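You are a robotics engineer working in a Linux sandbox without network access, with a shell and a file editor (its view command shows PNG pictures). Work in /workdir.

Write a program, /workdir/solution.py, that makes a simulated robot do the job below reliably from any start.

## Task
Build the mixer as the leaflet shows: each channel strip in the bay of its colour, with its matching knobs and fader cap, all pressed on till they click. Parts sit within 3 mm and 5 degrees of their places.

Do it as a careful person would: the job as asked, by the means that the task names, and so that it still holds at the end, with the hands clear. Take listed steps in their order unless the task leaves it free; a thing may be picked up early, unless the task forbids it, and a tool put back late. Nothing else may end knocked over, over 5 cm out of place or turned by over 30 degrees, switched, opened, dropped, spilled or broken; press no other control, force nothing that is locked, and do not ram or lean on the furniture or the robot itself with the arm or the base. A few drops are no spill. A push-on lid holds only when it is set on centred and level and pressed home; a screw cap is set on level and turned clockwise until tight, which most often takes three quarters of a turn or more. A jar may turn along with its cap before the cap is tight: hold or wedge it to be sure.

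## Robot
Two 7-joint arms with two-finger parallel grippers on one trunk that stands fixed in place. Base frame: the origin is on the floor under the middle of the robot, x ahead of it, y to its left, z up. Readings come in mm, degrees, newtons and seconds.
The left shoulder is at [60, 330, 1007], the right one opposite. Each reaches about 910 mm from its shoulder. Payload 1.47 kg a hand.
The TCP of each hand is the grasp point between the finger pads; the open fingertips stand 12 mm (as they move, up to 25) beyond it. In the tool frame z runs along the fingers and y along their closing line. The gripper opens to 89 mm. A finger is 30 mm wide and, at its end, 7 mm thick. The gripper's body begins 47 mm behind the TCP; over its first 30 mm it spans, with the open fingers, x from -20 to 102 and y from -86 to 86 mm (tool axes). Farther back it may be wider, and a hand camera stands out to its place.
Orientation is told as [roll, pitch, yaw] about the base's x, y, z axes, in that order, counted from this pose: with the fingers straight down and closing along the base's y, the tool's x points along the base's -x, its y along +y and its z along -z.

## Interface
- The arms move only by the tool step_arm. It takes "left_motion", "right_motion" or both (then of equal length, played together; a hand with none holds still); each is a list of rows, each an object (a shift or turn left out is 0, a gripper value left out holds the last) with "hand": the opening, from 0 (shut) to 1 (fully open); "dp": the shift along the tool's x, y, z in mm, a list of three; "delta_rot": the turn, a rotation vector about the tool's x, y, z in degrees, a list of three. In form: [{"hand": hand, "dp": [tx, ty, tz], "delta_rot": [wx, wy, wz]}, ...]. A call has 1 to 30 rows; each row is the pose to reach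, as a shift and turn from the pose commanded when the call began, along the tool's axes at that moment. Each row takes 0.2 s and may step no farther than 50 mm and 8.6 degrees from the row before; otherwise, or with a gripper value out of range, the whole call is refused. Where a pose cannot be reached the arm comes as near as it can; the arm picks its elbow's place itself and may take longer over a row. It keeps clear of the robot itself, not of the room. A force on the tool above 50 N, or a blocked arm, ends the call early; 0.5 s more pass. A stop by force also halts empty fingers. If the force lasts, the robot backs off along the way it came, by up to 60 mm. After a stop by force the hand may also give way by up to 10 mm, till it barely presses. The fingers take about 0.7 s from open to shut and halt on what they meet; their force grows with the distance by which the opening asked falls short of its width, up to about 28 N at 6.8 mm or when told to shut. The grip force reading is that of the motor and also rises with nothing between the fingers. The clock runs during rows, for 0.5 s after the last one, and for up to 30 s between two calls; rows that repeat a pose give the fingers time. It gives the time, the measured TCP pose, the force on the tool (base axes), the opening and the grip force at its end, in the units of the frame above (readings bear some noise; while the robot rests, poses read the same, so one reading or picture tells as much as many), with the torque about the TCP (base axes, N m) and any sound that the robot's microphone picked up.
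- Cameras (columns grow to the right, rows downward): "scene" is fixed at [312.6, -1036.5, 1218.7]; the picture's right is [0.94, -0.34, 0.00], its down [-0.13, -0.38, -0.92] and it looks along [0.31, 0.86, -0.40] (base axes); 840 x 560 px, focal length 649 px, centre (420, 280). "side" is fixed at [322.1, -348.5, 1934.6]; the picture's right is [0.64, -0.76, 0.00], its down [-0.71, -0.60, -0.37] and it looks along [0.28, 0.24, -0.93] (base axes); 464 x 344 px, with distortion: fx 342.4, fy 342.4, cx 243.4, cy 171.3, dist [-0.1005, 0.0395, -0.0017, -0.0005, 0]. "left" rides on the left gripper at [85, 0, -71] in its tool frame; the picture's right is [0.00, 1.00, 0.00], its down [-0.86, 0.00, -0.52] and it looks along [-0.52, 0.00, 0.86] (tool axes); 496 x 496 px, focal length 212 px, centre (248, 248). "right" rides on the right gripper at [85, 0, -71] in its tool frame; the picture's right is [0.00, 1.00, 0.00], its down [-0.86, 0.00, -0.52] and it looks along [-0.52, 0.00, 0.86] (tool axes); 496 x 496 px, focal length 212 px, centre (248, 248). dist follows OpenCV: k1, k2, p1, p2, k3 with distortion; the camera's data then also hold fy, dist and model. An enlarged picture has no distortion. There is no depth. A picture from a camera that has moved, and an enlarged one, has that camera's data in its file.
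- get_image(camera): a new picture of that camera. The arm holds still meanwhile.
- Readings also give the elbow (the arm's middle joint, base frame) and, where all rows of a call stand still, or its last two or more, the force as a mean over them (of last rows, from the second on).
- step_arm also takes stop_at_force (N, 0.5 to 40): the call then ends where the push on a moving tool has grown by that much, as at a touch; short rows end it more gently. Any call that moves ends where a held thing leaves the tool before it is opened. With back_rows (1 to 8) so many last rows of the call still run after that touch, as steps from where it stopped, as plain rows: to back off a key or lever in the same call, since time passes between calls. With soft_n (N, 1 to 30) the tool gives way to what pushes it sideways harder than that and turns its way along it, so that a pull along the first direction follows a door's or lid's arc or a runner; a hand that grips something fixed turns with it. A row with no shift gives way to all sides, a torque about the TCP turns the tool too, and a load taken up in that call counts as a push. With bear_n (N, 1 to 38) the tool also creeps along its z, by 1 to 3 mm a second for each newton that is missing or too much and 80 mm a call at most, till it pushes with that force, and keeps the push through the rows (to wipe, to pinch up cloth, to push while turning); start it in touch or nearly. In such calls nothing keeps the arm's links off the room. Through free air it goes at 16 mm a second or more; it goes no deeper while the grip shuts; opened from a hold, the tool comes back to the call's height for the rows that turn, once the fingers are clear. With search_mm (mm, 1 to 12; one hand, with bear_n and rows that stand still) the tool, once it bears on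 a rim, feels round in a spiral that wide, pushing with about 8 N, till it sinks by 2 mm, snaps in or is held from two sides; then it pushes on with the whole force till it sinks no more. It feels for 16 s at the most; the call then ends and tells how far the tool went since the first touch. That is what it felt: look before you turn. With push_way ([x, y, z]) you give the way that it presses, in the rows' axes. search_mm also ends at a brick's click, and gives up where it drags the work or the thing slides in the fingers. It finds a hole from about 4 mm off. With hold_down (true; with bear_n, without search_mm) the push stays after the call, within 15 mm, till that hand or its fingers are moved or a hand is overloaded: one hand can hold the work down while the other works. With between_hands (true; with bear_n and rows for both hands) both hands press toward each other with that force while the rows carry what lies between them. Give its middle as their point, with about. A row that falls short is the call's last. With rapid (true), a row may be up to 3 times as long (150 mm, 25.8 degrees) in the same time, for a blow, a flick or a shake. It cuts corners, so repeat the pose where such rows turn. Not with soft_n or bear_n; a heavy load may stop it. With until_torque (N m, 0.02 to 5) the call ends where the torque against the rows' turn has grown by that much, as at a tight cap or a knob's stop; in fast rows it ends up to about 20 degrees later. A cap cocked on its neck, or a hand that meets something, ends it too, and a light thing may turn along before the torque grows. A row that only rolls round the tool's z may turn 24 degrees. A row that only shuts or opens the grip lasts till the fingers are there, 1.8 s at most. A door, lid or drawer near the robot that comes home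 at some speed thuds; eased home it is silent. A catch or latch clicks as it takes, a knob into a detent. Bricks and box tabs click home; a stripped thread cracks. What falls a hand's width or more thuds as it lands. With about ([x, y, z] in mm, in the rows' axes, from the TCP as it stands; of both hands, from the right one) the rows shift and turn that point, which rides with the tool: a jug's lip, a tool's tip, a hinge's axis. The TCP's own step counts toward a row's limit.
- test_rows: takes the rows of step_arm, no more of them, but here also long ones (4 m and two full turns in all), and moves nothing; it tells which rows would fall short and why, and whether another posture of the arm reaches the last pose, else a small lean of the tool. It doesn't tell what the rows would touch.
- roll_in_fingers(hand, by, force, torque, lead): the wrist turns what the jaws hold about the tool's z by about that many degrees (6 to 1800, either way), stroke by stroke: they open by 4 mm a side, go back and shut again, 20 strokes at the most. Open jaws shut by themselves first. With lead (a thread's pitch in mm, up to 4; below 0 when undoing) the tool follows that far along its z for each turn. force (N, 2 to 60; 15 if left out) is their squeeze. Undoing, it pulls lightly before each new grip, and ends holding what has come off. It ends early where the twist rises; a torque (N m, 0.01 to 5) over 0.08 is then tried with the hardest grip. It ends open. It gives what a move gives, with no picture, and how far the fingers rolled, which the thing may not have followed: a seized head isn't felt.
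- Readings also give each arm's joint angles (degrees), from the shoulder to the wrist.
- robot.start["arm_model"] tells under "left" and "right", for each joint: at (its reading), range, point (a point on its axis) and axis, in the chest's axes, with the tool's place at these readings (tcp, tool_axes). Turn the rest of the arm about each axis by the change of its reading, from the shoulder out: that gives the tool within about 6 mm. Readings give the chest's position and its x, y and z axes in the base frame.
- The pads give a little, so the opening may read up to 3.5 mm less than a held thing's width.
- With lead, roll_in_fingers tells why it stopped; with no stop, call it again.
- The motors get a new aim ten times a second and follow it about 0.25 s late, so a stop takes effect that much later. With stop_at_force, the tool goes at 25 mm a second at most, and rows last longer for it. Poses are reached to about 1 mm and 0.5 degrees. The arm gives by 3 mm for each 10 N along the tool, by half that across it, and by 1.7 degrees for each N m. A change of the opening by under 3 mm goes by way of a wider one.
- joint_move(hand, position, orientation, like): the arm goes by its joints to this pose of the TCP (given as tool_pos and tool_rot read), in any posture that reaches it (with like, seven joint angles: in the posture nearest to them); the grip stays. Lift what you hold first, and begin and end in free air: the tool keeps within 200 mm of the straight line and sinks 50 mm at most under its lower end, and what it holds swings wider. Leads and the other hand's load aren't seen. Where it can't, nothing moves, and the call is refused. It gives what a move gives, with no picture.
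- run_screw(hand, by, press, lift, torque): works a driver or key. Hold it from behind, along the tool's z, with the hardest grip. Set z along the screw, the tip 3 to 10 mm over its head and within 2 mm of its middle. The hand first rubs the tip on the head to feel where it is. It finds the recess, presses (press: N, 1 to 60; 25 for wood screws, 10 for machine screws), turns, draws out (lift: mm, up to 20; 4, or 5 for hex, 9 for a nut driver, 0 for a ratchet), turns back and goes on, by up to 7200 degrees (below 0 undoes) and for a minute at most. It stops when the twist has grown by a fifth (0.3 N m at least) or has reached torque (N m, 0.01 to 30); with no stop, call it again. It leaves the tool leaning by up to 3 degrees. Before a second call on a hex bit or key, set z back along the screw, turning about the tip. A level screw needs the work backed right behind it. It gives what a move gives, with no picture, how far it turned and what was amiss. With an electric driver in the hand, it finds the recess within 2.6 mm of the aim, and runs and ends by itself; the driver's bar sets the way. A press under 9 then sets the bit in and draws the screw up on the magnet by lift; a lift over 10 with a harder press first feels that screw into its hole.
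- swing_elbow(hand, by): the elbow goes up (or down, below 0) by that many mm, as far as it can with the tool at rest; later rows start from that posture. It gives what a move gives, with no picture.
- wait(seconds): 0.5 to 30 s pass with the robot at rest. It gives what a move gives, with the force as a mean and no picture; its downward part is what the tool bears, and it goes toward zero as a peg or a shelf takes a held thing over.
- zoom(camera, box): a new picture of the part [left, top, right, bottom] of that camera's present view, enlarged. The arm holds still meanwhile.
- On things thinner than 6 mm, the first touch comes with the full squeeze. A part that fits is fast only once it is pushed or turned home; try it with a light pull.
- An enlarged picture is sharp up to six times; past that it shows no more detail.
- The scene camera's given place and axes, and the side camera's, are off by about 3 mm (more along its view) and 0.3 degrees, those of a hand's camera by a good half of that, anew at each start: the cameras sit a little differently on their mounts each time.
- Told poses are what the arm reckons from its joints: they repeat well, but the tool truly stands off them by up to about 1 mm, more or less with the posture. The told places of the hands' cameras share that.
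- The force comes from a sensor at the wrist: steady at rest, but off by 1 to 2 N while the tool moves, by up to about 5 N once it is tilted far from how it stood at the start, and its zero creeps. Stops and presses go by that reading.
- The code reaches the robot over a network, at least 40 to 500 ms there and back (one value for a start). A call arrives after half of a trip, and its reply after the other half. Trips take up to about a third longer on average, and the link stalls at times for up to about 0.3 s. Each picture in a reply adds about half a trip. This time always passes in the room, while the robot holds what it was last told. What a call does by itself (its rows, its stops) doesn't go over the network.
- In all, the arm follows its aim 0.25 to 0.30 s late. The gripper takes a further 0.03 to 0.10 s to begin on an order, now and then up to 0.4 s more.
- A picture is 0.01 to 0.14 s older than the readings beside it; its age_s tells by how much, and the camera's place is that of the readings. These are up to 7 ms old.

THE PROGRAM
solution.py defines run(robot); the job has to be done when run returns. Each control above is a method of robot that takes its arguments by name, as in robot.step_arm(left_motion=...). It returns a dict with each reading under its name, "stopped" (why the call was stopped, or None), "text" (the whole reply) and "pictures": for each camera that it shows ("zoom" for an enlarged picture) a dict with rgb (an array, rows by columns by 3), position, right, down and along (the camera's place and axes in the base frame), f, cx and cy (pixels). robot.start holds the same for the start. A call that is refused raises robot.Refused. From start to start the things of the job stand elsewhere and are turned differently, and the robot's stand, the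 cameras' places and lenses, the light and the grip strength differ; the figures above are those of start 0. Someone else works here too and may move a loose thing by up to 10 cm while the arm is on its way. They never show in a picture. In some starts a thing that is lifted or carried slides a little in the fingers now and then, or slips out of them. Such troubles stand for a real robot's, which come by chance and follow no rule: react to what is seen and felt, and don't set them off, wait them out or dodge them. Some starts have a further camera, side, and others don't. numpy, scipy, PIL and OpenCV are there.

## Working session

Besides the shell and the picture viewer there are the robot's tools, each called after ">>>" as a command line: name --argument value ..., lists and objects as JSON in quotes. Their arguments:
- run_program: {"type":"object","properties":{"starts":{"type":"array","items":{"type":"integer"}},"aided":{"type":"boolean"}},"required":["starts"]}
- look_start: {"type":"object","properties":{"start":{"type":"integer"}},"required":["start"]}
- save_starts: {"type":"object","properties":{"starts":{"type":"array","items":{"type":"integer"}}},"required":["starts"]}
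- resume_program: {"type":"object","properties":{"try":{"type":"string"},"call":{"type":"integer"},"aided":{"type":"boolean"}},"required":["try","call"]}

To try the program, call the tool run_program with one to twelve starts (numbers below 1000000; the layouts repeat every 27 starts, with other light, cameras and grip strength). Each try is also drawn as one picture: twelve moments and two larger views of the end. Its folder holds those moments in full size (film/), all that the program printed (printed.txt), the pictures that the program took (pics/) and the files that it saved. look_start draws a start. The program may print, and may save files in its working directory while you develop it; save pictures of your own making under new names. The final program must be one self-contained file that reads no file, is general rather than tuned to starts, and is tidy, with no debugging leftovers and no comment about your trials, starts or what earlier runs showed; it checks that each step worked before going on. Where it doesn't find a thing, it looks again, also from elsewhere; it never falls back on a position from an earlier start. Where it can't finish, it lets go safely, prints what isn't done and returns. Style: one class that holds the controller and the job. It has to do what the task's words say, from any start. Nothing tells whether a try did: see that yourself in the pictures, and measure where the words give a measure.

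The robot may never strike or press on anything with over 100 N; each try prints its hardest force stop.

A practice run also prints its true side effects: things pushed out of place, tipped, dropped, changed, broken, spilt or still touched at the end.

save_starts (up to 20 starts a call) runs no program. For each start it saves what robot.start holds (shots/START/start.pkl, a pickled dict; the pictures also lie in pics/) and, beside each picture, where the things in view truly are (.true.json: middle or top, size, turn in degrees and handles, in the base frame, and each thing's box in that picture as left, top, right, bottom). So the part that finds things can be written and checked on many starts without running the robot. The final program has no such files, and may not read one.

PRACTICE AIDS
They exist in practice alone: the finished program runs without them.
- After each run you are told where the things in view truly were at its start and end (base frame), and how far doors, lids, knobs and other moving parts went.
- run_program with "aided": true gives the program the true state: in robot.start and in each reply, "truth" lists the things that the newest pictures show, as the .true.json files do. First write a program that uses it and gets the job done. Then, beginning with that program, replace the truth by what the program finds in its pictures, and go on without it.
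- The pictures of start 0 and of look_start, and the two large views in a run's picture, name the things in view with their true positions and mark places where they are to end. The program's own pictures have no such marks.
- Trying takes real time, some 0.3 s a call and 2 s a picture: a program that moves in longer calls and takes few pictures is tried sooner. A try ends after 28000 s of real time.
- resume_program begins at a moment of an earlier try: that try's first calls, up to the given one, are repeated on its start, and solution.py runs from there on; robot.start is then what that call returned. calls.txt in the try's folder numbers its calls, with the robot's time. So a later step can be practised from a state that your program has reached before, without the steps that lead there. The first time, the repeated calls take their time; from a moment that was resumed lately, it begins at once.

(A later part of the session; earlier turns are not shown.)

```bash
cd /workdir; sed -n 1,300p src/80_builder.py
```

```text
# ---------------------------------------------------------------- the robot's program

class MixerBuilder:
    """Moves the arms, finds the frame and the parts, and builds the mixer part by part.

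    A step that does not work raises RuntimeError; the part is then looked at anew and tried again."""

    def __init__(self, robot):
        self.robot = robot
        self.readings = dict(robot.start)
        self.arms = [self.read_arm(hand) for hand in SIDES]
        self.random = np.random.default_rng(0)
        self.clutter = np.full(MAP_SHAPE, 75, np.float32)
        self.frame, self.area = None, None
        self.seats, self.loose, self.tried = [], [], []
        self.snaps, self.pops = 0, 0
        self.troubles = (RuntimeError, robot.Refused)

    # ------------------------------------------------------------ controller

    def call(self, control, **arguments):
        reply = getattr(self.robot, control)(**arguments)
        self.readings.update(reply)
        self.snaps += len(re.findall(r'\bsnap\b', reply['text']))
        self.pops += len(re.findall(r'\bpop\b', reply['text']))
        return reply

    def clicks(self):
        """How many parts are fast: each snaps as it takes, and pops if it comes loose again."""
        return self.snaps - self.pops

    def late(self):
        return self.readings['t'] > TIME_LIMIT

    def read_arm(self, hand):
        """The model of an arm and of its camera, and its state."""
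        start = self.robot.start
        told, picture = start['arm_model'][hand], start['pictures'][hand]
        chest = raised(pose(start['chest position'], np.array(start['chest axes']).T), -DESK)
        arm = Record(hand=hand, side=SIDES[hand], joints=np.array(told['at']), limits=np.array(told['range']),
                     points=apply(chest, told['point']), axes=unit(np.array(told['axis'])) @ chest[:3, :3].T,
                     f=picture['f'], size=len(picture['rgb']), correction=pose(), desk=DESK,
                     parked=False, plan=None, held=None, failed=[])
        arm.tool = arm.commanded = self.measured(arm)
        arm.mount = np.linalg.inv(arm.tool) @ raised(lens_of(picture), -DESK)
        return arm

    def measured(self, arm):
        axes = Rotation.from_euler('xyz', self.readings[arm.hand + '_tool_rot'], degrees=True).as_matrix()
        return raised(pose(self.readings[arm.hand + '_tool_pos'], axes @ TOOL_DOWN), -arm.desk)

    def opening(self, arm):
        return self.readings[arm.hand + '_gripper_width']

    def load(self, arm):
        return -self.readings[arm.hand + '_wrist_force'][2]

    def set_opening(self, arm, opening):
        self.call('step_arm', **{arm.hand + '_motion': [{'hand': opening / FULL_OPENING}] * 2})

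    def check_hold(self, arm):
        if arm.held is not None and abs(self.opening(arm) + 1 - arm.plan.grip.width) > 3.5:
            raise RuntimeError('the part is not in the fingers as it should be')

    def move(self, arm, goal, step=40, still=2, **options):
        """Moves the tool straight to goal; returns whether it went all the way. Without options it has to."""
        step = max(step, apart(arm.commanded, goal)[0] / 27)
        path = np.linalg.inv(arm.commanded) @ (glide(arm, arm.commanded, goal, step) + [goal] * still)
        rows = [{'dp': row[:3, 3].tolist(), 'delta_rot': turn_of(row[:3, :3]).tolist()} for row in path]
        stopped = self.call('step_arm', **{arm.hand + '_motion': rows}, **options)['stopped']
        now = self.measured(arm)
        there = apart(now, goal)[0] < 4
        if stopped or not (there or options):
            arm.commanded = now
        else:
            arm.commanded = midway(now, goal) if there else goal
        self.check_hold(arm)
        if not options and (stopped or apart(now, goal)[0] > 15):
            raise RuntimeError(f'the {arm.hand} arm did not get there')
        return not stopped

    def lower(self, arm, goal, force, step=10):
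        """Moves until the goal or a touch; returns how far the tool is left from the goal."""
        self.move(arm, goal, step, stop_at_force=force)
        return apart(self.measured(arm), goal)[0]

    def rise(self, arm, by):
        self.move(arm, raised(self.measured(arm), by), 12)

    def lift(self, arm, way, load):
        """Lifts the held part; returns whether it came along with no more than a load. If not, it goes back."""
        start = self.measured(arm)
        for share in (0.2, 1) if covers(self.frame, start[:3, 3]) else (1,):
            if not self.move(arm, shifted(start, np.multiply(way, share)), 8, stop_at_force=5) or self.load(arm) > load:
                self.lower(arm, start, 8)
                return False
        return True

    def seated(self):
        return [Record(kind=seat.kind, colour=seat.colour, pose=self.frame.pose @ seat.offset)
                for seat in self.seats if seat.done]

    def layers(self, but=None, wary=False):
        """The map of all that a hand may run into, but for one part; if wary, with room for a strip that is lost."""
        things = [self.frame, *self.seated(), *self.loose] if self.frame else []
        if wary and any(self.missing(colour, True) for colour in COLOURS):
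            things.append(Record(kind='frame', pose=raised(self.frame.pose, 45)))
        return widened(stamped(self.clutter, [thing for thing in things if thing is not but]))

    def travel(self, arm, goal):
        """Takes the tool up, over everything in the way, and down to goal."""
        for other in self.arms:
            if other is not arm and not other.parked:
                self.park(other)
        self.fly(arm, goal)

    def park(self, arm):
        self.fly(arm, self.looking(arm, (520, 450 * arm.side, 370), 0))
        arm.parked = True

    def fly(self, arm, goal):
        arm.parked = False
        points, layers = gripper_points(round(self.opening(arm))), self.layers(arm.plan and arm.plan.part, wary=True)
        if arm.held is not None:
            points = np.vstack([points, apply(arm.held, solid_points(arm.plan.part.kind, 5))])

        def gaps(tools):
            return clearance(layers, tools, points)[:, -1]

        way = np.array([arm.commanded, *glide(arm, arm.commanded, goal, 20)])
        height = np.max(way[:, 2, 3] - gaps(way)) + 18
        if height > arm.commanded[2, 3] + 3:
            self.move(arm, raised(arm.commanded, height - arm.commanded[2, 3]), 25)
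        descent = max(0, height - goal[2, 3])
        self.swing(arm, raised(goal, descent), gaps)
        if not descent:
            self.move(arm, goal)
        elif self.lower(arm, goal, 8) > 5:
            raise RuntimeError('something is in the way')

    def swing(self, arm, goal, gaps):
        """Goes to goal by the joints, in an easy posture, on the first way that is clear and is accepted."""
        ends = postures(arm, goal)
        if not ends:
            raise RuntimeError(f'the place is out of the {arm.hand} arm\'s reach')
        for end, (stride, arch) in itertools.product(ends, ROUTES if arm.held is None else ROUTES[2:]):
            stages = route(arm, np.array(self.readings[arm.hand + '_joint angles']), end, stride, arch)
            tools = arm_chain(arm, np.linspace(stages[:-1], stages[1:], 25, axis=1).reshape(-1, 7))[0]
            astray = tools[:, :3, 3] - np.linspace(*tools[[0, -1], :3, 3], len(tools))
            if gaps(tools).min() > 6 and np.linalg.norm(astray, axis=1).max() < 120:
                goals = [*arm_chain(arm, stages)[0][1:-1], goal]
                if all(self.pose_arm(arm, *stage) for stage in zip(goals, stages[1:])):
                    return
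        self.move(arm, goal)

    def pose_arm(self, arm, goal, joints):
        """One move by the joints; returns whether the robot accepted it."""
        angles = Rotation.from_matrix(goal[:3, :3] @ TOOL_DOWN).as_euler('xyz', degrees=True)
        try:
            stopped = self.call('joint_move', hand=arm.hand, position=raised(goal, arm.desk)[:3, 3].tolist(),
                                orientation=angles.tolist(), like=joints.tolist())['stopped']
        except self.robot.Refused:
            return False
        arm.commanded = self.measured(arm) if stopped else goal
        self.check_hold(arm)
        if stopped:
            raise RuntimeError(f'the {arm.hand} arm did not get there ({stopped})')
        return True

    # ------------------------------------------------------------ looking

    @staticmethod
    def looking(arm, place, heading, tilt=LOOK_TILT):
        """The tool pose that puts the camera at a place."""
        axes = aim(heading, tilt)
        return pose(np.asarray(place) - axes @ arm.mount[:3, 3], axes)

    def look(self, arm, target=None, half=0):
        """A view from the hand's camera: whole, or enlarged to what lies within half of a target."""
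        tool = self.measured(arm)
        if target is None:
            picture = self.call('get_image', camera=arm.hand)['pictures'][arm.hand]
        else:
            local = apply(np.linalg.inv(tool @ arm.mount), target)
            radius = int(np.clip(arm.f * half / local[2], arm.size / 12 + 1, arm.size / 2))
            middle = np.clip(arm.size / 2 + arm.f * local[:2] / local[2], radius, arm.size - radius).astype(int)
            box = np.append(middle - radius, middle + radius).tolist()
            picture = self.call('zoom', camera=arm.hand, box=box)['pictures']['zoom']
        view = Record(rgb=picture['rgb'], f=picture['f'], centre=np.array([picture['cx'], picture['cy']]) - 0.5,
                      tool=tool, lens=raised(lens_of(picture) @ arm.correction, -arm.desk), opening=self.opening(arm))
        view.free = unblocked(view)
        return view

    def look_from(self, arm, place, heading, tilt=LOOK_TILT, target=None, half=0):
        """Takes the camera to a place, at a tilt that the arm can reach there, and looks."""
        tools = [self.looking(arm, place, heading, tilt + more) for more in (0, -15, 15, -30, 28)]
        self.travel(arm, next((tool for tool in tools if postures(arm, tool)), tools[0]))
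        return self.look(arm, target, half)

    def look_around(self, place, offsets, half=0):
        """Views of a place from offsets: along the arm's way there, across it, and up."""
        arm = max(self.arms, key=lambda arm: arm.side * place[1] - 240 * arm.parked)
        out = bearing(place - arm.points[0])
        return [self.look_from(arm, place + yawed(out) @ offset, out, LOOK_TILT, place if half else None, half)
                for offset in offsets]

    def sweep(self, arm, scatter=0):
        """Views of the arm's side of the desk, from places that are off the usual ones by up to scatter."""
        return [self.look_from(arm, place + self.random.uniform(-scatter, scatter, 3) * [1, 1, 0], heading, tilt)
                for place, heading, tilt in SURVEY[arm.hand]]

    def survey(self):
        """Views of the whole desk, which also calibrate the cameras and give the desk's height."""
        views = []
        for arm in self.arms[::-1]:
            own = self.sweep(arm)
            arm.correction, level = calibrate(own)
            arm.desk, arm.commanded = arm.desk + level, raised(arm.commanded, -level)
            for view in own:
                view.tool, view.lens = raised(view.tool, -level), raised(view.lens @ arm.correction, -level)
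            views += own
        return views

    def empty_bays(self):
        return [not any(seat.done and seat.offset[1, 3] == side for seat in self.seats) for side in BAYS]

    def locate_frame(self, views, arms):
        """Finds the frame in the views, or else in new ones; returns the views."""
        for arm in [*arms * 2, None]:
            found = views and find_frame(views, self.empty_bays())
            if found:
                self.frame = Record(kind='frame', pose=found.pose)
                return views
            if arm:
                views = views + self.sweep(arm, 50)
        raise RuntimeError('the frame is not to be seen')

    def contrast(self, colour, place):
        """The colour that sets a part off at a place: none, if it lies on the strip of its own colour."""
        own = [thing for thing in self.seated() if (thing.kind, thing.colour) == ('strip', colour)]
        return None if any(covers(thing, place, 6) for thing in own) else colour

    def inspect(self, colour, near, strip):
        """Takes note of the loose part of a colour that two close views show near a pose, if there is one."""
        height, half, measure = (265, 110, measure_strip) if strip else (225, 45, measure_small)
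        views = self.look_around(near[:3, 3], [(-70, -100, height), (-70, 100, height)], half)
        found = measure(views, self.contrast(colour, near[:3, 3]), near, [(self.frame.pose, SOLIDS['frame'])])
        inside = apply(found.pose, box_corners((-3, -3, -3), (3, 3, 3)) + [0, 0, 17 * strip])
        known = self.loose + [thing for thing in self.seated() if thing.kind != 'strip']
        if (found.quality > (0.52 if strip else 0.6) and found.score > 6
                and colour_share(views, colour, inside) > (0.3 if colour in HUES else 0.15)
                and not any(covers(thing, found.pose[:3, 3]) for thing in known)):
            self.loose.append(Record(kind=found.kind, colour=colour, pose=found.pose, sure=True))

    def missing(self, colour, strip):
        """Whether a colour's strip, or else one of its small parts, is still to be found."""
        wanted, known = (sum(thing.colour == colour and (thing.kind == 'strip') == strip for thing in things)
                         for things in ([seat for seat in self.seats if not seat.done], self.loose))
        return wanted > known

    def patches(self, views, colour, strip):
        """Patches on the desk and on the mixer that may be parts not yet known: new and clear ones first."""
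        height, *sizes = (38, (25, 65), (115, 190)) if strip else (14, (7, 26), (9, 36))
        views = [without_parts(view, [part for part in self.loose if part.colour == colour]) for view in views]
        inward = np.linalg.inv(self.frame.pose)
        found = [patch for patch in blobs(views, colour, height, *sizes) if not covers(self.frame, patch.place)
                 and -280 < apply(inward, patch.place)[0] < 170 and abs(patch.place[1]) < 720]
        if strip or self.seated():
            found += [patch for patch in blobs(views, colour, height + DECK - 12 * strip, *sizes)
                      if np.all(np.abs(apply(inward, patch.place)[:2]) < (85, 130))]
        return sorted(found, key=lambda patch: (sum(np.linalg.norm(patch.place - place) < 12 for place in self.tried),
                                                -patch.clarity))

    def gather(self, views, colour, strip):
        """Looks closely at patches of a colour in the views until its strip, or else its small parts, are known."""
        for patch in self.patches(views, colour, strip)[:5]:
            if self.missing(colour, strip) and not self.late():
                try:
                    self.inspect(colour, pose(patch.place - [0, 0, 14 * strip], yawed(patch.yaw)), strip)
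                except self.troubles as trouble:
                    print(f'While looking for a {colour} part: {trouble}')
                self.tried.append(patch.place)

    def comb(self, kind, colour):
        """Looks for a knob or cap that lies on the strip of its own colour."""
        for plate in [thing.pose for thing in self.seated() if (thing.kind, thing.colour) == ('strip', colour)]:
            views = self.look_around(apply(plate, (0, 0, 28)), [(-60, -90, 240), (-60, 90, 240)], 90)
            taken = [thing.pose[:3, 3] for thing in self.seated() if thing.kind != 'strip']
            self.inspect(colour, scan_plate(views, kind, plate, taken).pose, False)

    def review(self, part):
        """Measures a part anew where it is thought to be; if it is not there, looks for it round about."""
        place, strip = part.pose[:3, 3], part.kind == 'strip'
        self.loose = [other for other in self.loose if other is not part]
        self.inspect(part.colour, part.pose, strip)
        if self.missing(part.colour, strip):
            views = self.look_around(place * [1, 1, 0], [(-40, -130, 310), (-70, 0, 310), (-40, 130, 310)])
            self.gather(views, part.colour, strip)
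```

```bash
cd /workdir; sed -n 300,600p src/80_builder.py; cat my/debug.py
```

```text
            self.gather(views, part.colour, strip)
        if self.missing(part.colour, strip) and covers(self.frame, place, 40):
            self.comb(part.kind, part.colour)

    def search(self, seat):
        """The loose parts that belong in a seat; where none is known, the desk is searched again."""
        strip = seat.kind == 'strip'
        for part in [part for part in self.loose if not part.sure]:
            self.review(part)
        for arm in [*self.arms[::1 if strip else -1], None]:
            parts = [part for part in self.loose if (part.kind, part.colour) == (seat.kind, seat.colour)]
            if parts or not arm or self.late():
                return parts
            self.gather(self.sweep(arm, 50), seat.colour, strip)

    def take_stock(self):
        """Finds the frame, its seats, the parts, and what else stands on the desk."""
        views = self.locate_frame(self.survey(), self.arms)
        sides = dict(zip(read_labels(views, self.frame.pose), BAYS))
        self.seats = [Record(name=f'{colour} {name}', step=step, kind=kind, colour=colour,
                             offset=pose((x, sides[colour], z)), done=False)
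                      for step, (name, kind, colours, x, z) in enumerate(LEAFLET) for colour in colours]
        walls = keep_out(self.frame.pose)
        self.clutter = np.maximum(self.clutter, walls)
        for arm in [None, *self.arms[::-1]]:
            unknown = [(colour, strip) for strip in (True, False) for colour in COLOURS if self.missing(colour, strip)]
            latest = self.sweep(arm, 50) if arm and unknown else views
            for colour, strip in unknown:
                self.gather(latest, colour, strip)
        places = np.array([thing.pose[:2, 3] for thing in (self.frame, *self.loose)])
        self.area = places.min(0) + [10, 0], np.array([self.frame.pose[0, 3], places[:, 1].max()])
        self.clutter = np.maximum(map_clutter(views, [self.frame, *self.loose], self.area[0][0] - 25), walls)

    # ------------------------------------------------------------ handling

    def spots(self, part):
        return free_spots(self.layers(part)[..., 1], part.kind, self.area, self.random)

    def choose(self, seat, parts):
        """The cheapest move of one of the parts toward filling a seat, or None."""
        seated = self.frame.pose @ seat.offset
        seats = turned_all_round(seated, 180 if seat.kind == 'cap' else 360)
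        plans = [plan_move(part, np.array(seats), self.arms, self.layers(part), self.spots(part)) for part in parts]
        return min(filter(None, plans), key=lambda plan: plan.cost, default=None)

    def pick_up(self, plan):
        """Hovers over the part, measures it once more, and takes it."""
        arm, part, grip = plan.arm, plan.part, plan.grip
        part.sure = False
        self.set_opening(arm, grip.opening)
        self.travel(arm, raised(part.pose @ grip.tool, 35))
        view = self.look(arm, part.pose[:3, 3], 110 if part.kind == 'strip' else 30)
        found = fit(MODELS[part.kind], [view], scattered(part.pose, 3), [4, 4, 0.7, 1, 1, 1.5], 4,
                    self.contrast(part.colour, part.pose[:3, 3]), blockers=[(self.frame.pose, SOLIDS['frame'])])
        if found.quality < 0.45:
            raise RuntimeError('the part is no longer where it was')
        part.pose = found.pose
        tool, up = part.pose @ grip.tool, part.pose[:3, :3] @ plan.rest[:, 2]
        self.move(arm, shifted(tool, 24 * up))
        load = self.load(arm) + (4 if part.kind == 'strip' else 1 if covers(self.frame, tool[:3, 3]) else 3)
        if self.lower(arm, tool, 5, 6) > 4:
            raise RuntimeError('the fingers met something')
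        self.set_opening(arm, 0)
        arm.plan, arm.held = plan, np.linalg.inv(self.measured(arm)) @ part.pose
        arm.held[1, 3] = np.linalg.inv(grip.tool)[1, 3]
        if not self.lift(arm, 20 * up, load):
            self.let_go(arm)
            raise RuntimeError('the part is stuck')

    def let_go(self, arm):
        """Opens the fingers as far as they were before the grip, and takes them up."""
        opening, arm.plan, arm.held = arm.plan.grip.opening, None, None
        self.set_opening(arm, opening)
        self.rise(arm, 25)

    def put_down(self, arm, spot):
        """Sets the held part down at a spot."""
        part, grip = arm.plan.part, arm.plan.grip
        (released,), (landed,) = set_down(part.kind, arm.plan.rest, grip, spot[None])
        tool = released @ np.linalg.inv(arm.held)
        self.travel(arm, raised(tool, 12))
        if self.lower(arm, raised(tool, -3), 4, 3) > 11:
            self.clutter = stamped(self.clutter, [Record(kind=part.kind, pose=landed)])
            raise RuntimeError('the spot is not free')
        part.pose = landed
        self.let_go(arm)

    def sight(self, arm, seat, offset):
        """Measures the held part and the frame in one view from over the seat; returns the tool's pose in it."""
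        part, strip = arm.plan.part, seat.kind == 'strip'
        hover = shifted(offset, (0, 0, 58) if strip else (0, 42 * arm.side, 28))
        for again in (False, True):
            self.travel(arm, self.frame.pose @ hover @ np.linalg.inv(arm.held))
            view = self.look(arm, apply(self.frame.pose, hover[:3, 3] * [1, 1, 0] + [10, 0, 0]), 170 if strip else 85)
            expected = view.tool @ arm.held
            held = measure_held(view if strip else self.look(arm, expected[:3, 3], 24), part, expected)
            if held.quality < 0.45:
                raise RuntimeError('the part is not seen in the fingers')
            arm.held = np.linalg.inv(view.tool) @ held.pose
            blockers = [(held.pose, SOLIDS[part.kind])]
            frame = fit(frame_model(self.empty_bays()), [view], scattered(self.frame.pose, 3),
                        [4, 4, 2, 0.2, 0.2, 1], 3, blockers=blockers)
            if frame.quality > 0.4:
                self.frame.pose = frame.pose
                seated = frame.pose @ offset
                tool = seated @ np.linalg.inv(arm.held)
                costs = grip_costs([arm], self.layers(part), [Record(tool=pose(), opening=arm.plan.grip.opening)],
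                                   raised(tool, STRIP_DROP * strip)[None])
                if costs.min() > BARRED:
                    raise RuntimeError('the part has shifted too far in the fingers')
                self.move(arm, raised(tool, hover[2, 3] - offset[2, 3]), 20)
                return tool
            if not again:
                self.locate_frame([], [arm])
        raise RuntimeError('the frame is not seen under the hand')

    def press(self, arm, home, force):
        """Presses down toward a tool pose; returns how far above it the tool is left."""
        self.move(arm, raised(home, -force), 2, stop_at_force=force)
        return self.measured(arm)[2, 3] - home[2, 3]

    def drop_in(self, arm, tool):
        """Lets a strip down into its bay; returns whether it went in."""
        self.move(arm, raised(tool, 40))
        return self.lower(arm, raised(tool, STRIP_DROP), 4, 4) < 4

    def put_on(self, arm, tool):
        """Presses a knob or cap onto its shaft, feeling for it if need be; returns whether it went on."""
        snaps, clicks = self.snaps, self.clicks()
        self.move(arm, raised(tool, 15), 8)
        self.move(arm, raised(tool, 14))
        feeling = {'search_mm': 3} if self.press(arm, tool, 7) > 4.5 else {'still': 8}
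        if self.snaps == snaps:
            self.move(arm, arm.commanded, bear_n=12, push_way=(-arm.commanded[2, :3]).tolist(), **feeling)
        return self.clicks() > clicks or self.measured(arm)[2, 3] - tool[2, 3] < 4.5

    def pushing(self, seat, axes, ahead):
        """The tool pose whose fingertips rest on a seated part, some way ahead of its middle."""
        top = apply(self.frame.pose @ seat.offset, (0, 0, TOPS[seat.kind])) + ahead * yawed(heading_of(axes))[:, 0]
        tips = [axes @ (x, 0, fingertip(PUSHES[seat.kind][0])) for x in (-16, 16)]
        return pose(top - min(tips, key=lambda tip: tip[2]), axes)

    def hand_over(self, seat):
        """An arm whose hand is over a seat, or is taken there; over a strip the fingers stand astride its middle."""
        for arm in self.arms:
            own = np.linalg.inv(self.frame.pose @ seat.offset) @ arm.commanded
            if np.all(np.abs(own[:3, 3]) < (110, 20, 110)) and (seat.kind != 'strip' or abs(own[1, 1]) > 0.995):
                return arm
        tools = [raised(self.pushing(seat, self.frame.pose[:3, :3] @ aim(0, tilt), 0), 45) for tilt in (30, 45)]
        costs = np.array([reach_cost(arm, np.array(tools)) + 2 * arm.parked for arm in self.arms])
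        arm, tool = np.unravel_index(costs.argmin(), costs.shape)
        self.travel(self.arms[arm], tools[tool])
        return self.arms[arm]

    def push_home(self, seats, clicks):
        """Presses the parts in some seats with the fingertips, by turns and ever harder, until so many are fast."""
        for attempt, seat in itertools.product(range(3), seats):
            if self.clicks() < clicks:
                arm, (opening, pushes) = self.hand_over(seat), PUSHES[seat.kind]
                ahead, force = pushes[attempt]
                home = self.pushing(seat, arm.commanded[:3, :3], ahead)
                self.set_opening(arm, opening)
                self.lower(arm, raised(home, 18), 8)
                self.press(arm, home, force)
                self.rise(arm, 30)

    def fasten(self, seat, part, snaps, clicks):
        """Makes a part that rests in its seat fast, and the strip under it too, if that has come loose since."""
        strip = [other for other in self.seats if other.done and (other.kind, other.colour) == ('strip', seat.colour)]
        part.sure = False
        self.push_home([seat, *strip], clicks + 1)
        if self.snaps == snaps:
            raise RuntimeError('the part does not click home')
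        self.loose, seat.done = [other for other in self.loose if other is not part], True

    def mount(self, arm, seat):
        """Puts the held part in its seat."""
        part, offset = arm.plan.part, np.linalg.inv(self.frame.pose) @ arm.plan.goal
        offset[:3, 3] = seat.offset[:3, 3]
        snaps, clicks, insert = self.snaps, self.clicks(), self.drop_in if seat.kind == 'strip' else self.put_on
        for _ in range(3):
            tool = self.sight(arm, seat, offset)
            load = self.load(arm) + (2.5 if seat.kind == 'strip' else 1.2)
            if insert(arm, tool) or not self.lift(arm, (0, 0, 25), load):
                part.pose = tool @ arm.held
                self.let_go(arm)
                return self.fasten(seat, part, snaps, clicks)
        raise RuntimeError('the part does not go into its seat')

    def set_aside(self, arm):
        """Puts the held part down at a free spot nearby."""
        part, grip = arm.plan.part, arm.plan.grip
        grip.width = self.opening(arm) + 1
        grip.opening = min(round(grip.width) + 12, FULL_OPENING)
        spots = self.spots(part)
        if not len(spots):
            raise RuntimeError('there is no free spot')
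        costs = grip_costs([arm], self.layers(part), [grip], set_down(part.kind, arm.plan.rest, grip, spots)[0])[0, 0]
        costs += np.linalg.norm(spots[:, :3, 3] - arm.commanded[:3, 3], axis=1) / 100
        self.put_down(arm, spots[costs.argmin()])

    def release(self, arm):
        """Lets go of the part where the hand is: lowers it until it rests, unless it has slipped out."""
        part = arm.plan.part
        part.pose = self.measured(arm) @ arm.held
        if self.opening(arm) > 4:
            self.lower(arm, raised(self.measured(arm), -part.pose[2, 3]), 4)
            part.pose = self.measured(arm) @ arm.held
        else:
            part.pose[2, 3] = BODIES[part.kind][1][2] + 4 + DECK * covers(self.frame, part.pose[:3, 3])
        self.let_go(arm)

    def recover(self, arm):
        """After a step that failed: frees the hand of what it still holds, and takes it clear."""
        for attempt in range(5):
            try:
                if arm.held is None:
                    return self.rise(arm, 25)
                return (self.set_aside if attempt < 3 and self.opening(arm) > 4 else self.release)(arm)
            except self.troubles as trouble:
                print(f'While getting the {arm.hand} hand clear: {trouble}')

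    def advance(self, seat, plan):
        """Carries out a plan; a tool pose at which that fails is avoided from then on."""
        risky = plan.part.pose @ plan.grip.tool
        try:
            self.pick_up(plan)
            risky = plan.goal @ plan.grip.tool
            if plan.into_seat:
                self.mount(plan.arm, seat)
            else:
                self.put_down(plan.arm, plan.goal)
        except self.troubles:
            plan.arm.failed.append(risky)
            raise

    def install(self, seat):
        """Takes a part to a seat, by way of other grips where need be."""
        pressed = False
        for _ in range(8):
            if seat.done or self.late():
                return
            try:
                parts = self.search(seat)
                resting = [part for part in parts if rests_in(part, self.frame.pose @ seat.offset)]
                if resting and not pressed:
                    pressed = True
                    self.fasten(seat, resting[0], self.snaps, self.clicks())
                elif plan := self.choose(seat, parts):
                    self.advance(seat, plan)
                else:
                    return
            except self.troubles as trouble:
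                print(f'{seat.name}: {trouble}')
                for arm in self.arms:
                    if not arm.parked:
                        self.recover(arm)

    # ------------------------------------------------------------ the job

    def build(self):
        """Goes through the leaflet's steps; within a step, what did not work gets a second turn."""
        self.take_stock()
        for step in range(len(LEAFLET)):
            for seat in [seat for seat in self.seats if seat.step == step] * 2:
                if seat.kind == 'strip' or not self.empty_bays()[BAYS.index(seat.offset[1, 3])]:
                    self.install(seat)
        if all(seat.done for seat in self.seats):
            self.push_home(self.seats[::-1], len(self.seats))

    def run(self):
        try:
            self.build()
        except self.troubles as trouble:
            print(f'Giving up: {trouble}')
        for arm in self.arms:
            try:
                self.park(arm)
            except self.troubles:
                self.recover(arm)
        left = [seat.name for seat in self.seats if not seat.done] if self.seats else ['the whole mixer']
        if not left and self.clicks() < len(self.seats):
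            left = ['a part has come loose and does not click home again']
        print(f"Not done: {', '.join(left)}." if left else 'The mixer is built.')


def run(robot):
    MixerBuilder(robot).run()


# ===== DEV ONLY =====
import pickle, time, sys, traceback
np.set_printoptions(suppress=True, precision=1, linewidth=170)
_S = Record(n=0, k=0, b=None, truth=None)
_F = []
def _p(*a):
    if not _F: _F.append(open('log.txt', 'w'))
    _print(f'[{_S.n}]', *a, file=_F[0], flush=True)
import builtins; _print = builtins.print
def print(*a): _p('!!', *a)
def _d(T): return f"{T[:3,3]} {Rotation.from_matrix(T[:3,:3]).as_euler('xyz',degrees=True)}"
def _t(T): return 'h%.0f t%.0f' % (heading_of(T), np.degrees(np.arcsin(T[2, 0])))
_call = MixerBuilder.call
def call(self, control, **a):
    _S.b = self
    try: r = _call(self, control, **a)
    except self.robot.Refused as e:
        _p('REFUSED', control, str(e)[:200]); raise
    _S.n += 1
    if r.get('truth'): _S.truth = r['truth']
    ex = [l for l in r['text'].split('\n') if l and l != r['stopped'] and not l.startswith(('t:', 'left_', 'right_', 'chest', 'left joints', 'right joints', 'stops so')) and 'times; it has' not in l and l != 'taken']
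    if control in ('step_arm', 'joint_move') and (ex or r['stopped']):
        h = a.get('hand') or ('left' if 'left_motion' in a else 'right')
        _p('  ', control, (r['stopped'] or '').replace('the force on the tool changed by as much as was asked; the commanded pose now lies on the row\'s line, as far along as the tool got', 'TOUCH'), '|', ' / '.join(ex)[:230], 'F', r[h + '_wrist_force'], 'w', r[h + '_gripper_width'])
    return r
MixerBuilder.call = call
_fit = fit
def fit(model, views, guesses, spread, reach, colour=None, axes=np.eye(3), blockers=()):
    r = _fit(model, views, guesses, spread, reach, colour, axes, blockers)
    who = sys._getframe(1).f_code.co_name
    if who not in ('measure_small', 'measure_strip', 'scan_plate'):
        g = np.array(guesses).reshape(-1, 4, 4); g0 = g[len(g) // 2].copy(); g0[:3, 3] = g[:, :3, 3].mean(0)
        _p('   fit', who, 'q%.2f s%.0f' % (r.quality, r.score), 'd', r.pose[:3, 3] - g0[:3, 3], turn_of(r.pose[:3, :3] @ g0[:3, :3].T), 'at', r.pose[:3, 3])
    _LOG.append((_S.n, who, [v.id for v in views], colour, r.pose, r.quality, np.array(guesses)[:200] if who not in ('measure_small', 'measure_strip', 'scan_plate') else None,
                 next((k for k, m in MODELS.items() if m is model), None) or (_S.b.empty_bays()), blockers))
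    return r
_LOG, _VIEWS, _PLANS = [], [], []
_look = MixerBuilder.look
def look(self, arm, *a):
    v = _look(self, arm, *a); v.id = len(_VIEWS); v.n = _S.n; v.hand = arm.hand; v.truth = _S.truth
    _VIEWS.append(Record(**{**vars(v), 'free': None, 'rgb': cv2.imencode('.jpg', v.rgb, [cv2.IMWRITE_JPEG_QUALITY, 96, cv2.IMWRITE_JPEG_SAMPLING_FACTOR, cv2.IMWRITE_JPEG_SAMPLING_FACTOR_444])[1]})); return v
MixerBuilder.look = look
def _wrap(name, show):
    f = getattr(MixerBuilder, name)
    def g(self, *a, **k):
        r = f(self, *a, **k); show(self, r, *a); return r
    setattr(MixerBuilder, name, g)
_inspect = MixerBuilder.inspect
def inspect(self, c, near, strip):
    n = len(self.loose); _inspect(self, c, near, strip); r = self.loose[-1] if len(self.loose) > n else None
    _p('inspect', c, near[:3, 3], 'q', '%.2f' % (_LOG[-1][5] if strip else max(_LOG[k][5] for k in (-1, -3, -7, -9))), r and (r.kind + ' ' + _d(r.pose)))
MixerBuilder.inspect = inspect
def _fix(r):
    for v in r: _VIEWS[v.id].lens, _VIEWS[v.id].tool = v.lens, v.tool
_wrap('survey', lambda s, r: _fix(r) or _p('survey', [(a.hand, float(round(a.desk, 1)), a.correction[:3, 3]) for a in s.arms]))
def _plan(s, r, seat, parts):
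    if seat.done: return
    _p('PLAN', seat.name, 't', s.readings['t'], r and f"{r.arm.hand} {r.part.pose[:3,3]} {_t(r.part.pose @ r.grip.tool)} open {r.grip.opening} sw {r.grip.swing} -> {'SEAT ' + _t(r.goal @ r.grip.tool) if r.into_seat else r.goal[:3,3]} cost {r.cost:.1f}")
    _PLANS.append((_S.n, pickle.dumps((s.frame, s.seats, s.loose, seat, r))))
_wrap('choose', _plan)
_move = MixerBuilder.move
def move(self, arm, goal, step=40, still=2, **o):
    r = _move(self, arm, goal, step, still, **o); who = sys._getframe(1).f_code.co_name
    e = self.measured(arm)[:3, 3] - goal[:3, 3]
    if who == 'press': who += ' ' + sys._getframe(2).f_code.co_name + (' ' + sys._getframe(2).f_locals['seat'].name if 'seat' in sys._getframe(2).f_locals else '')
    if who.startswith('press') or 'bear_n' in o or (who == 'lift' and covers(self.frame, goal[:3, 3])) or not r or np.linalg.norm(e) > 2.5: _p('   move', who, 'err', e, 'F', self.readings[arm.hand + '_wrist_force'])
    return r
MixerBuilder.move = move
_sight = MixerBuilder.sight
def sight(self, arm, seat, offset):
    R = _S.stress
    if R is not None and seat.name not in _S.dropped and R.random() < (_S.p_strip if seat.kind == 'strip' else 0.45):
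        _S.dropped.add(seat.name)
        st = seat.kind == 'strip'; d = np.array([R.uniform(-25, 25), R.uniform(-60, 60), 0]) * (R.random() < 0.7)
        h = shifted(offset, d + [0, 0, 58 if st else 34]); h[1, 3] = np.clip(h[1, 3], -90, 90)
        self.travel(arm, self.frame.pose @ h @ np.linalg.inv(arm.held))
        v = arm.commanded[:3, :3].T @ (yawed(R.uniform(0, 360)) @ [R.uniform(0, 8), 0, 0])
        w = (self.opening(arm) + 10) / FULL_OPENING
        self.call('step_arm', **{arm.hand + '_motion': [{'dp': (v * k).tolist(), 'hand': w} for k in (1, 2, 3, 3)]})
        arm.commanded = self.measured(arm); self.set_opening(arm, 0)
        _p('!! STRESS drop', seat.name, h[:3, 3]); self.check_hold(arm)
    return _sight(self, arm, seat, offset)
MixerBuilder.sight = sight
STRESS = {2229.6: 0, 777.9: 0.5, 259.6: 0, 570.9: 0.5}
def run(robot):
    key = round(float(np.sum(robot.start['pictures']['scene']['position'])), 1)
    _S.stress, _S.dropped = (np.random.default_rng(int(abs(key) * 10)) if key in STRESS else None), set(); _S.p_strip = STRESS.get(key, 0)
    b = MixerBuilder(robot)
    try: b.run()
    except BaseException: _p('!!', traceback.format_exc())
    pickle.dump(dict(views=_VIEWS, fits=_LOG, plans=_PLANS, clutter=b.clutter.astype(np.int16), arms=b.arms, area=b.area), open('dev.pkl', 'wb'))
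    end = ('OK' if b.seats and all(s.done for s in b.seats) else 'INCOMPLETE') + f' clicks {b.snaps}-{b.pops}'
    _print(end); _p('END', end, 't', b.readings['t'], 'pics', len(_VIEWS))
```

```bash
cd /workdir; nproc; python -m pyflakes solution.py 2>&1 | head; cat my/lib.py; cat my/reg.py; cat my/t14.py; cat my/t23.py; cat my/rep.sh; cat my/show.sh
```

```text
2
python3.13: No module named pyflakes
import glob,pickle,time,sys,os
for _f in sorted(glob.glob('/workdir/src/[0-7]*.py')): exec(compile(open(_f).read(),_f,'exec'))
np.set_printoptions(suppress=True,precision=2,linewidth=170)
from data import load,sheet
def lean(axis): return np.degrees(np.arccos(np.clip(axis[2], -1, 1)))
TOLD=np.linalg.inv(pose())  # set below
def told_mount():
    s=pickle.load(open('/workdir/shots/0/start.pkl','rb'))
    tool=pose(s['left_tool_pos'],Rotation.from_euler('xyz',s['left_tool_rot'],degrees=True).as_matrix()@TOOL_DOWN)
    return np.linalg.inv(tool)@lens_of(s['pictures']['left'])
def mk(l,corr=np.eye(4),desk=0):
    p=l[3]; v=Record(rgb=p['rgb'],f=p['f'],centre=np.array([p['cx'],p['cy']])-.5,tool=raised(l[2],-desk),lens=raised(lens_of(p)@corr,-desk),opening=88.8,hand=l[1],tag=l[0],truth=l[4])
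    v.free=unblocked(v); return v
def scene(run):
    L,T=load(run); f=run+'/cal.pkl'
    if not os.path.exists(f):
        C={}
        for h in('left','right'):
            corr,pts=calibrate([mk(l) for l in L if l[0]=='survey' and l[1]==h]); C[h]=(corr,commonest(pts[:,2],2))
            print(run,h,len(pts),corr[:3,3],turn_of(corr[:3,:3]),round(C[h][1],2))
        pickle.dump(C,open(f,'wb'))
    C=pickle.load(open(f,'rb'))
    return [mk(l,*C[l[1]]) for l in L],T
RUNS=sorted(glob.glob('/workdir/runs/01[01]*'))
def overlay(model,view,P,colour=None,crop=None,size=240,gamma=.75):
    lv,ac,w,off,st=[a[0] for a in match_edges(model,P[None],view,edge_image(view,colour),0.8,colour,())]
    uv=project(view,lv+P[:3,3]); im=(255*(view.rgb/255.)**gamma).astype(np.uint8); o=np.zeros(2); k=size/im.shape[1]
    if crop:
        r=int(crop*view.f/np.linalg.norm(P[:3,3]-view.lens[:3,3])); o=np.clip(project(view,P[:3,3]).astype(int)-r,0,max(0,496-2*r)); im=im[o[1]:o[1]+2*r,o[0]:o[0]+2*r]; k=size/im.shape[1]
    im=cv2.resize(im,(size,size),interpolation=cv2.INTER_CUBIC if k>1 else cv2.INTER_AREA)
    for p,ww,s,d in zip(uv,w,st,off):
        if ww>0: cv2.circle(im,tuple(int(a) for a in ((p-o+.5)*k-.5)*16),20,(0,255,255) if s/(1+(d/.4)**2)>.4 else (255,0,255),-1,cv2.LINE_AA,4)
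    return im
def colour_at(v,P):
    uv=project(v,P).astype(int); sub=v.rgb[uv[1]-25:uv[1]+25,uv[0]-25:uv[0]+25]
    return max(HUES,key=lambda c:likeness(Record(rgb=sub),c).mean())
def pairs():
    for r in RUNS:
        V,T=scene(r); C=[v for v in V if v.tag=='close']
        for a,b in zip(C[::2],C[1::2]):
            P=np.array(a.truth['centre'])-[0,0,760]
            yield r[-9:],[a,b],a.truth,P,colour_at(a,P)
def tips(kind,P,yaw=0):
    if kind=='strip':
        return [pose(P+[0,0,dz]+yawed(yaw)@[dx,0,0],yawed(yaw+a)@turn(t)) for t in[(0,0,0),(0,6,0),(0,-6,0),(20,0,0),(-20,0,0),(85,0,0),(-85,0,0)] for a in(0,180) for dz in(-6,4) for dx in(-8,8)]
def parts_of(r):
    V,T=scene(r); S=[v for v in V if v.tag=='survey']; P=[Record(kind='frame',pose=pickle.load(open(r+'/frame.pkl','rb')))]
    for t in T:
        c=np.array(t['centre'])-[0,0,760]
        if 'strip' in t['name']: P.append(Record(kind='strip',pose=pose(c-[0,0,8],yawed(t['yaw']+90))))
        else: P.append(Record(kind='knob' if 'knob' in t['name'] else 'cap',pose=pose(c,yawed(t['yaw']+90))))
    return S,P
def arm_of(hand,s=None):
    s=s or pickle.load(open('/workdir/shots/0/start.pkl','rb')); told=s['arm_model'][hand]
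    chest = pose(np.array(s['chest position'])-[0,0,760], np.array(s['chest axes']).T)
    tool=pose(np.array(s[hand+'_tool_pos'])-[0,0,760],Rotation.from_euler('xyz',s[hand+'_tool_rot'],degrees=True).as_matrix()@TOOL_DOWN)
    return Record(failed=[],hand=hand,side=SIDES[hand],joints=np.array(told['at']), limits=np.array(told['range']), tool=tool,points=apply(chest, told['point']), axes=unit(np.array(told['axis'])) @ chest[:3, :3].T)
def dev(run):
    D=pickle.load(open(glob.glob(f'/workdir/runs/{run}*')[-1]+'/dev.pkl','rb')) if not os.path.isdir(run) else pickle.load(open(run+'/dev.pkl','rb'))
    return Record(**D)
def vw(D,i):
    v=D.views[i]
    if v.free is None: v.rgb=cv2.imdecode(v.rgb,1); v.free=unblocked(v)
    return v
def plan_at(D,n): return pickle.loads([p for k,p in D.plans if k<=n][-1])
from lib import *
rng=np.random.default_rng(1); R={}
for r,V,t,P,col in pairs():
    if 'strip' in t['name']: f=measure_strip(V,col,pose(P+rng.normal(0,3,3)-[0,0,8],yawed(t['yaw']+90+rng.normal(0,3))),())
    else: f=measure_small(V,col,pose(P+rng.normal(0,3,3)+[0,0,5]),())
    ok=f.kind in t['name']; e=np.linalg.norm((f.pose[:3,3]-P)[:2]); dy=wrap(bearing(f.pose[:3,0])-t['yaw']-90)
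    if f.kind=='cap': dy=wrap(2*dy)/2
    R.setdefault(f.kind,[]).append(f.quality)
    cs=colour_share(V,col,apply(f.pose,box_points((-3,-3,-3),(3,3,3),3)+[0,0,17*(f.kind=='strip')]))
    if not ok or f.quality<0.68 or lean(f.pose[:3,2])>8 or abs(dy)>4 or cs<0.6: print(r,col,t['name'],f.kind,'q%.2f s%.0f e%.1f dy%.0f lean %.0f cs %.2f'%(f.quality,f.score,e,dy,lean(f.pose[:3,2]),cs),'low %.1f'%apply(f.pose,solid_points(f.kind,5))[:,2].min())
for k,v in R.items(): print(k,len(v),np.percentile(v,[0,10,50,100]))
from lib import *
exec(open('/workdir/src/80_builder.py').read())
D=dev('018_start277'); fr,seats,loose,seat,pl=plan_at(D,1090)
b=MixerBuilder.__new__(MixerBuilder); b.frame,b.seats,b.loose,b.tried,b.clutter=fr,seats,[p for p in loose if p.colour!='red'],[],D.clutter.astype(np.float32)
V=[vw(D,i) for i in(229,230,231)]
print([(p.place,p.clarity) for p in b.patches(V,'red',False)]); print(b.layers(wary=True).max(), b.contrast('red',apply(fr.pose,(0,84,0))),b.contrast('red',apply(fr.pose,(0,0,0))))
st=[t for t in b.seated() if t.kind=='strip' and t.colour=='green'][0]; t0=time.time()
f=scan_plate(V[1:],'knob',st.pose,[]); print(apply(np.linalg.inv(st.pose),f.pose[:3,3]),f.quality,f.score,time.time()-t0)
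f=scan_plate(V[1:],'cap',st.pose,[t.pose[:3,3] for t in b.seated() if t.kind!='strip']); print(apply(np.linalg.inv(st.pose),f.pose[:3,3]),f.quality,f.score,time.time()-t0)
print(b.pushing(seats[7],aim(0,30)), rests_in(st,st.pose))
from lib import *
src=open('/workdir/src/20_views.py').read()
src=src.replace("    miss, points, _ = meet(change)\n","""    miss, points, _ = meet(change)
    good = usable & (np.abs(miss) < 0.7) & (np.abs(points[:, 1]) < 450) & (np.abs(points[:, 2]) < 15)
    level = commonest(points[good, 2], 2); good &= np.abs(points[:, 2] - level) < 3
    out=[(level,change.copy(),np.sum(np.log1p((miss[usable]/.4)**2)),usable.sum(),good.sum())]
    for w in (0.5,2):
        change = least_squares(lambda x: np.concatenate([meet(x)[0][usable], x / np.repeat([4, 0.3], 3), np.full(int(40*w),meet(x)[1][good,2].mean()/12)]), change, loss='cauchy', f_scale=0.4).x
        miss, points, _ = meet(change); out.append((points[good,2].mean(),change.copy(),np.sum(np.log1p((miss[usable]/.4)**2))))
    return out
""")
exec(src)
for run in '326 328 332 333 336 303'.split():
    D=dev('021_start'+run)
    for a in D.arms:
        V=[vw(D,v.id) for v in D.views[:12] if v.hand==a.hand]
        for v in V: v.lens=raised(v.lens,a.desk-760)@np.linalg.inv(a.correction)
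        o=calibrate(V); print(run,a.hand,o[0][3:],*[' | %.1f %s %.0f'%(l[0],np.round(l[1][:3],1),l[2]) for l in o])
#!/bin/sh
for d in /workdir/runs/$1_*; do echo "== $(basename $d) $(grep -c PLAN $d/log.txt) plans; $(grep END $d/log.txt)"; grep -E '!!|Error|REFUSED|^  File|PLAN .* None|pop' $d/log.txt | grep -v "mixer is built" | cut -c1-${3:-150} | head -${2:-8}; done
#!/bin/sh
# show.sh RUN_start from to [width] [grep -v pattern]
awk -F'[][]' -v a=$2 -v b=$3 '$2>=a && $2<=b' /workdir/runs/$1/log.txt | sed 's/step_arm stopped in row [0-9]* //; s/move //; s/  */ /g' | grep -vE "${5:-zzzz}" | cut -c1-${4:-150}
```

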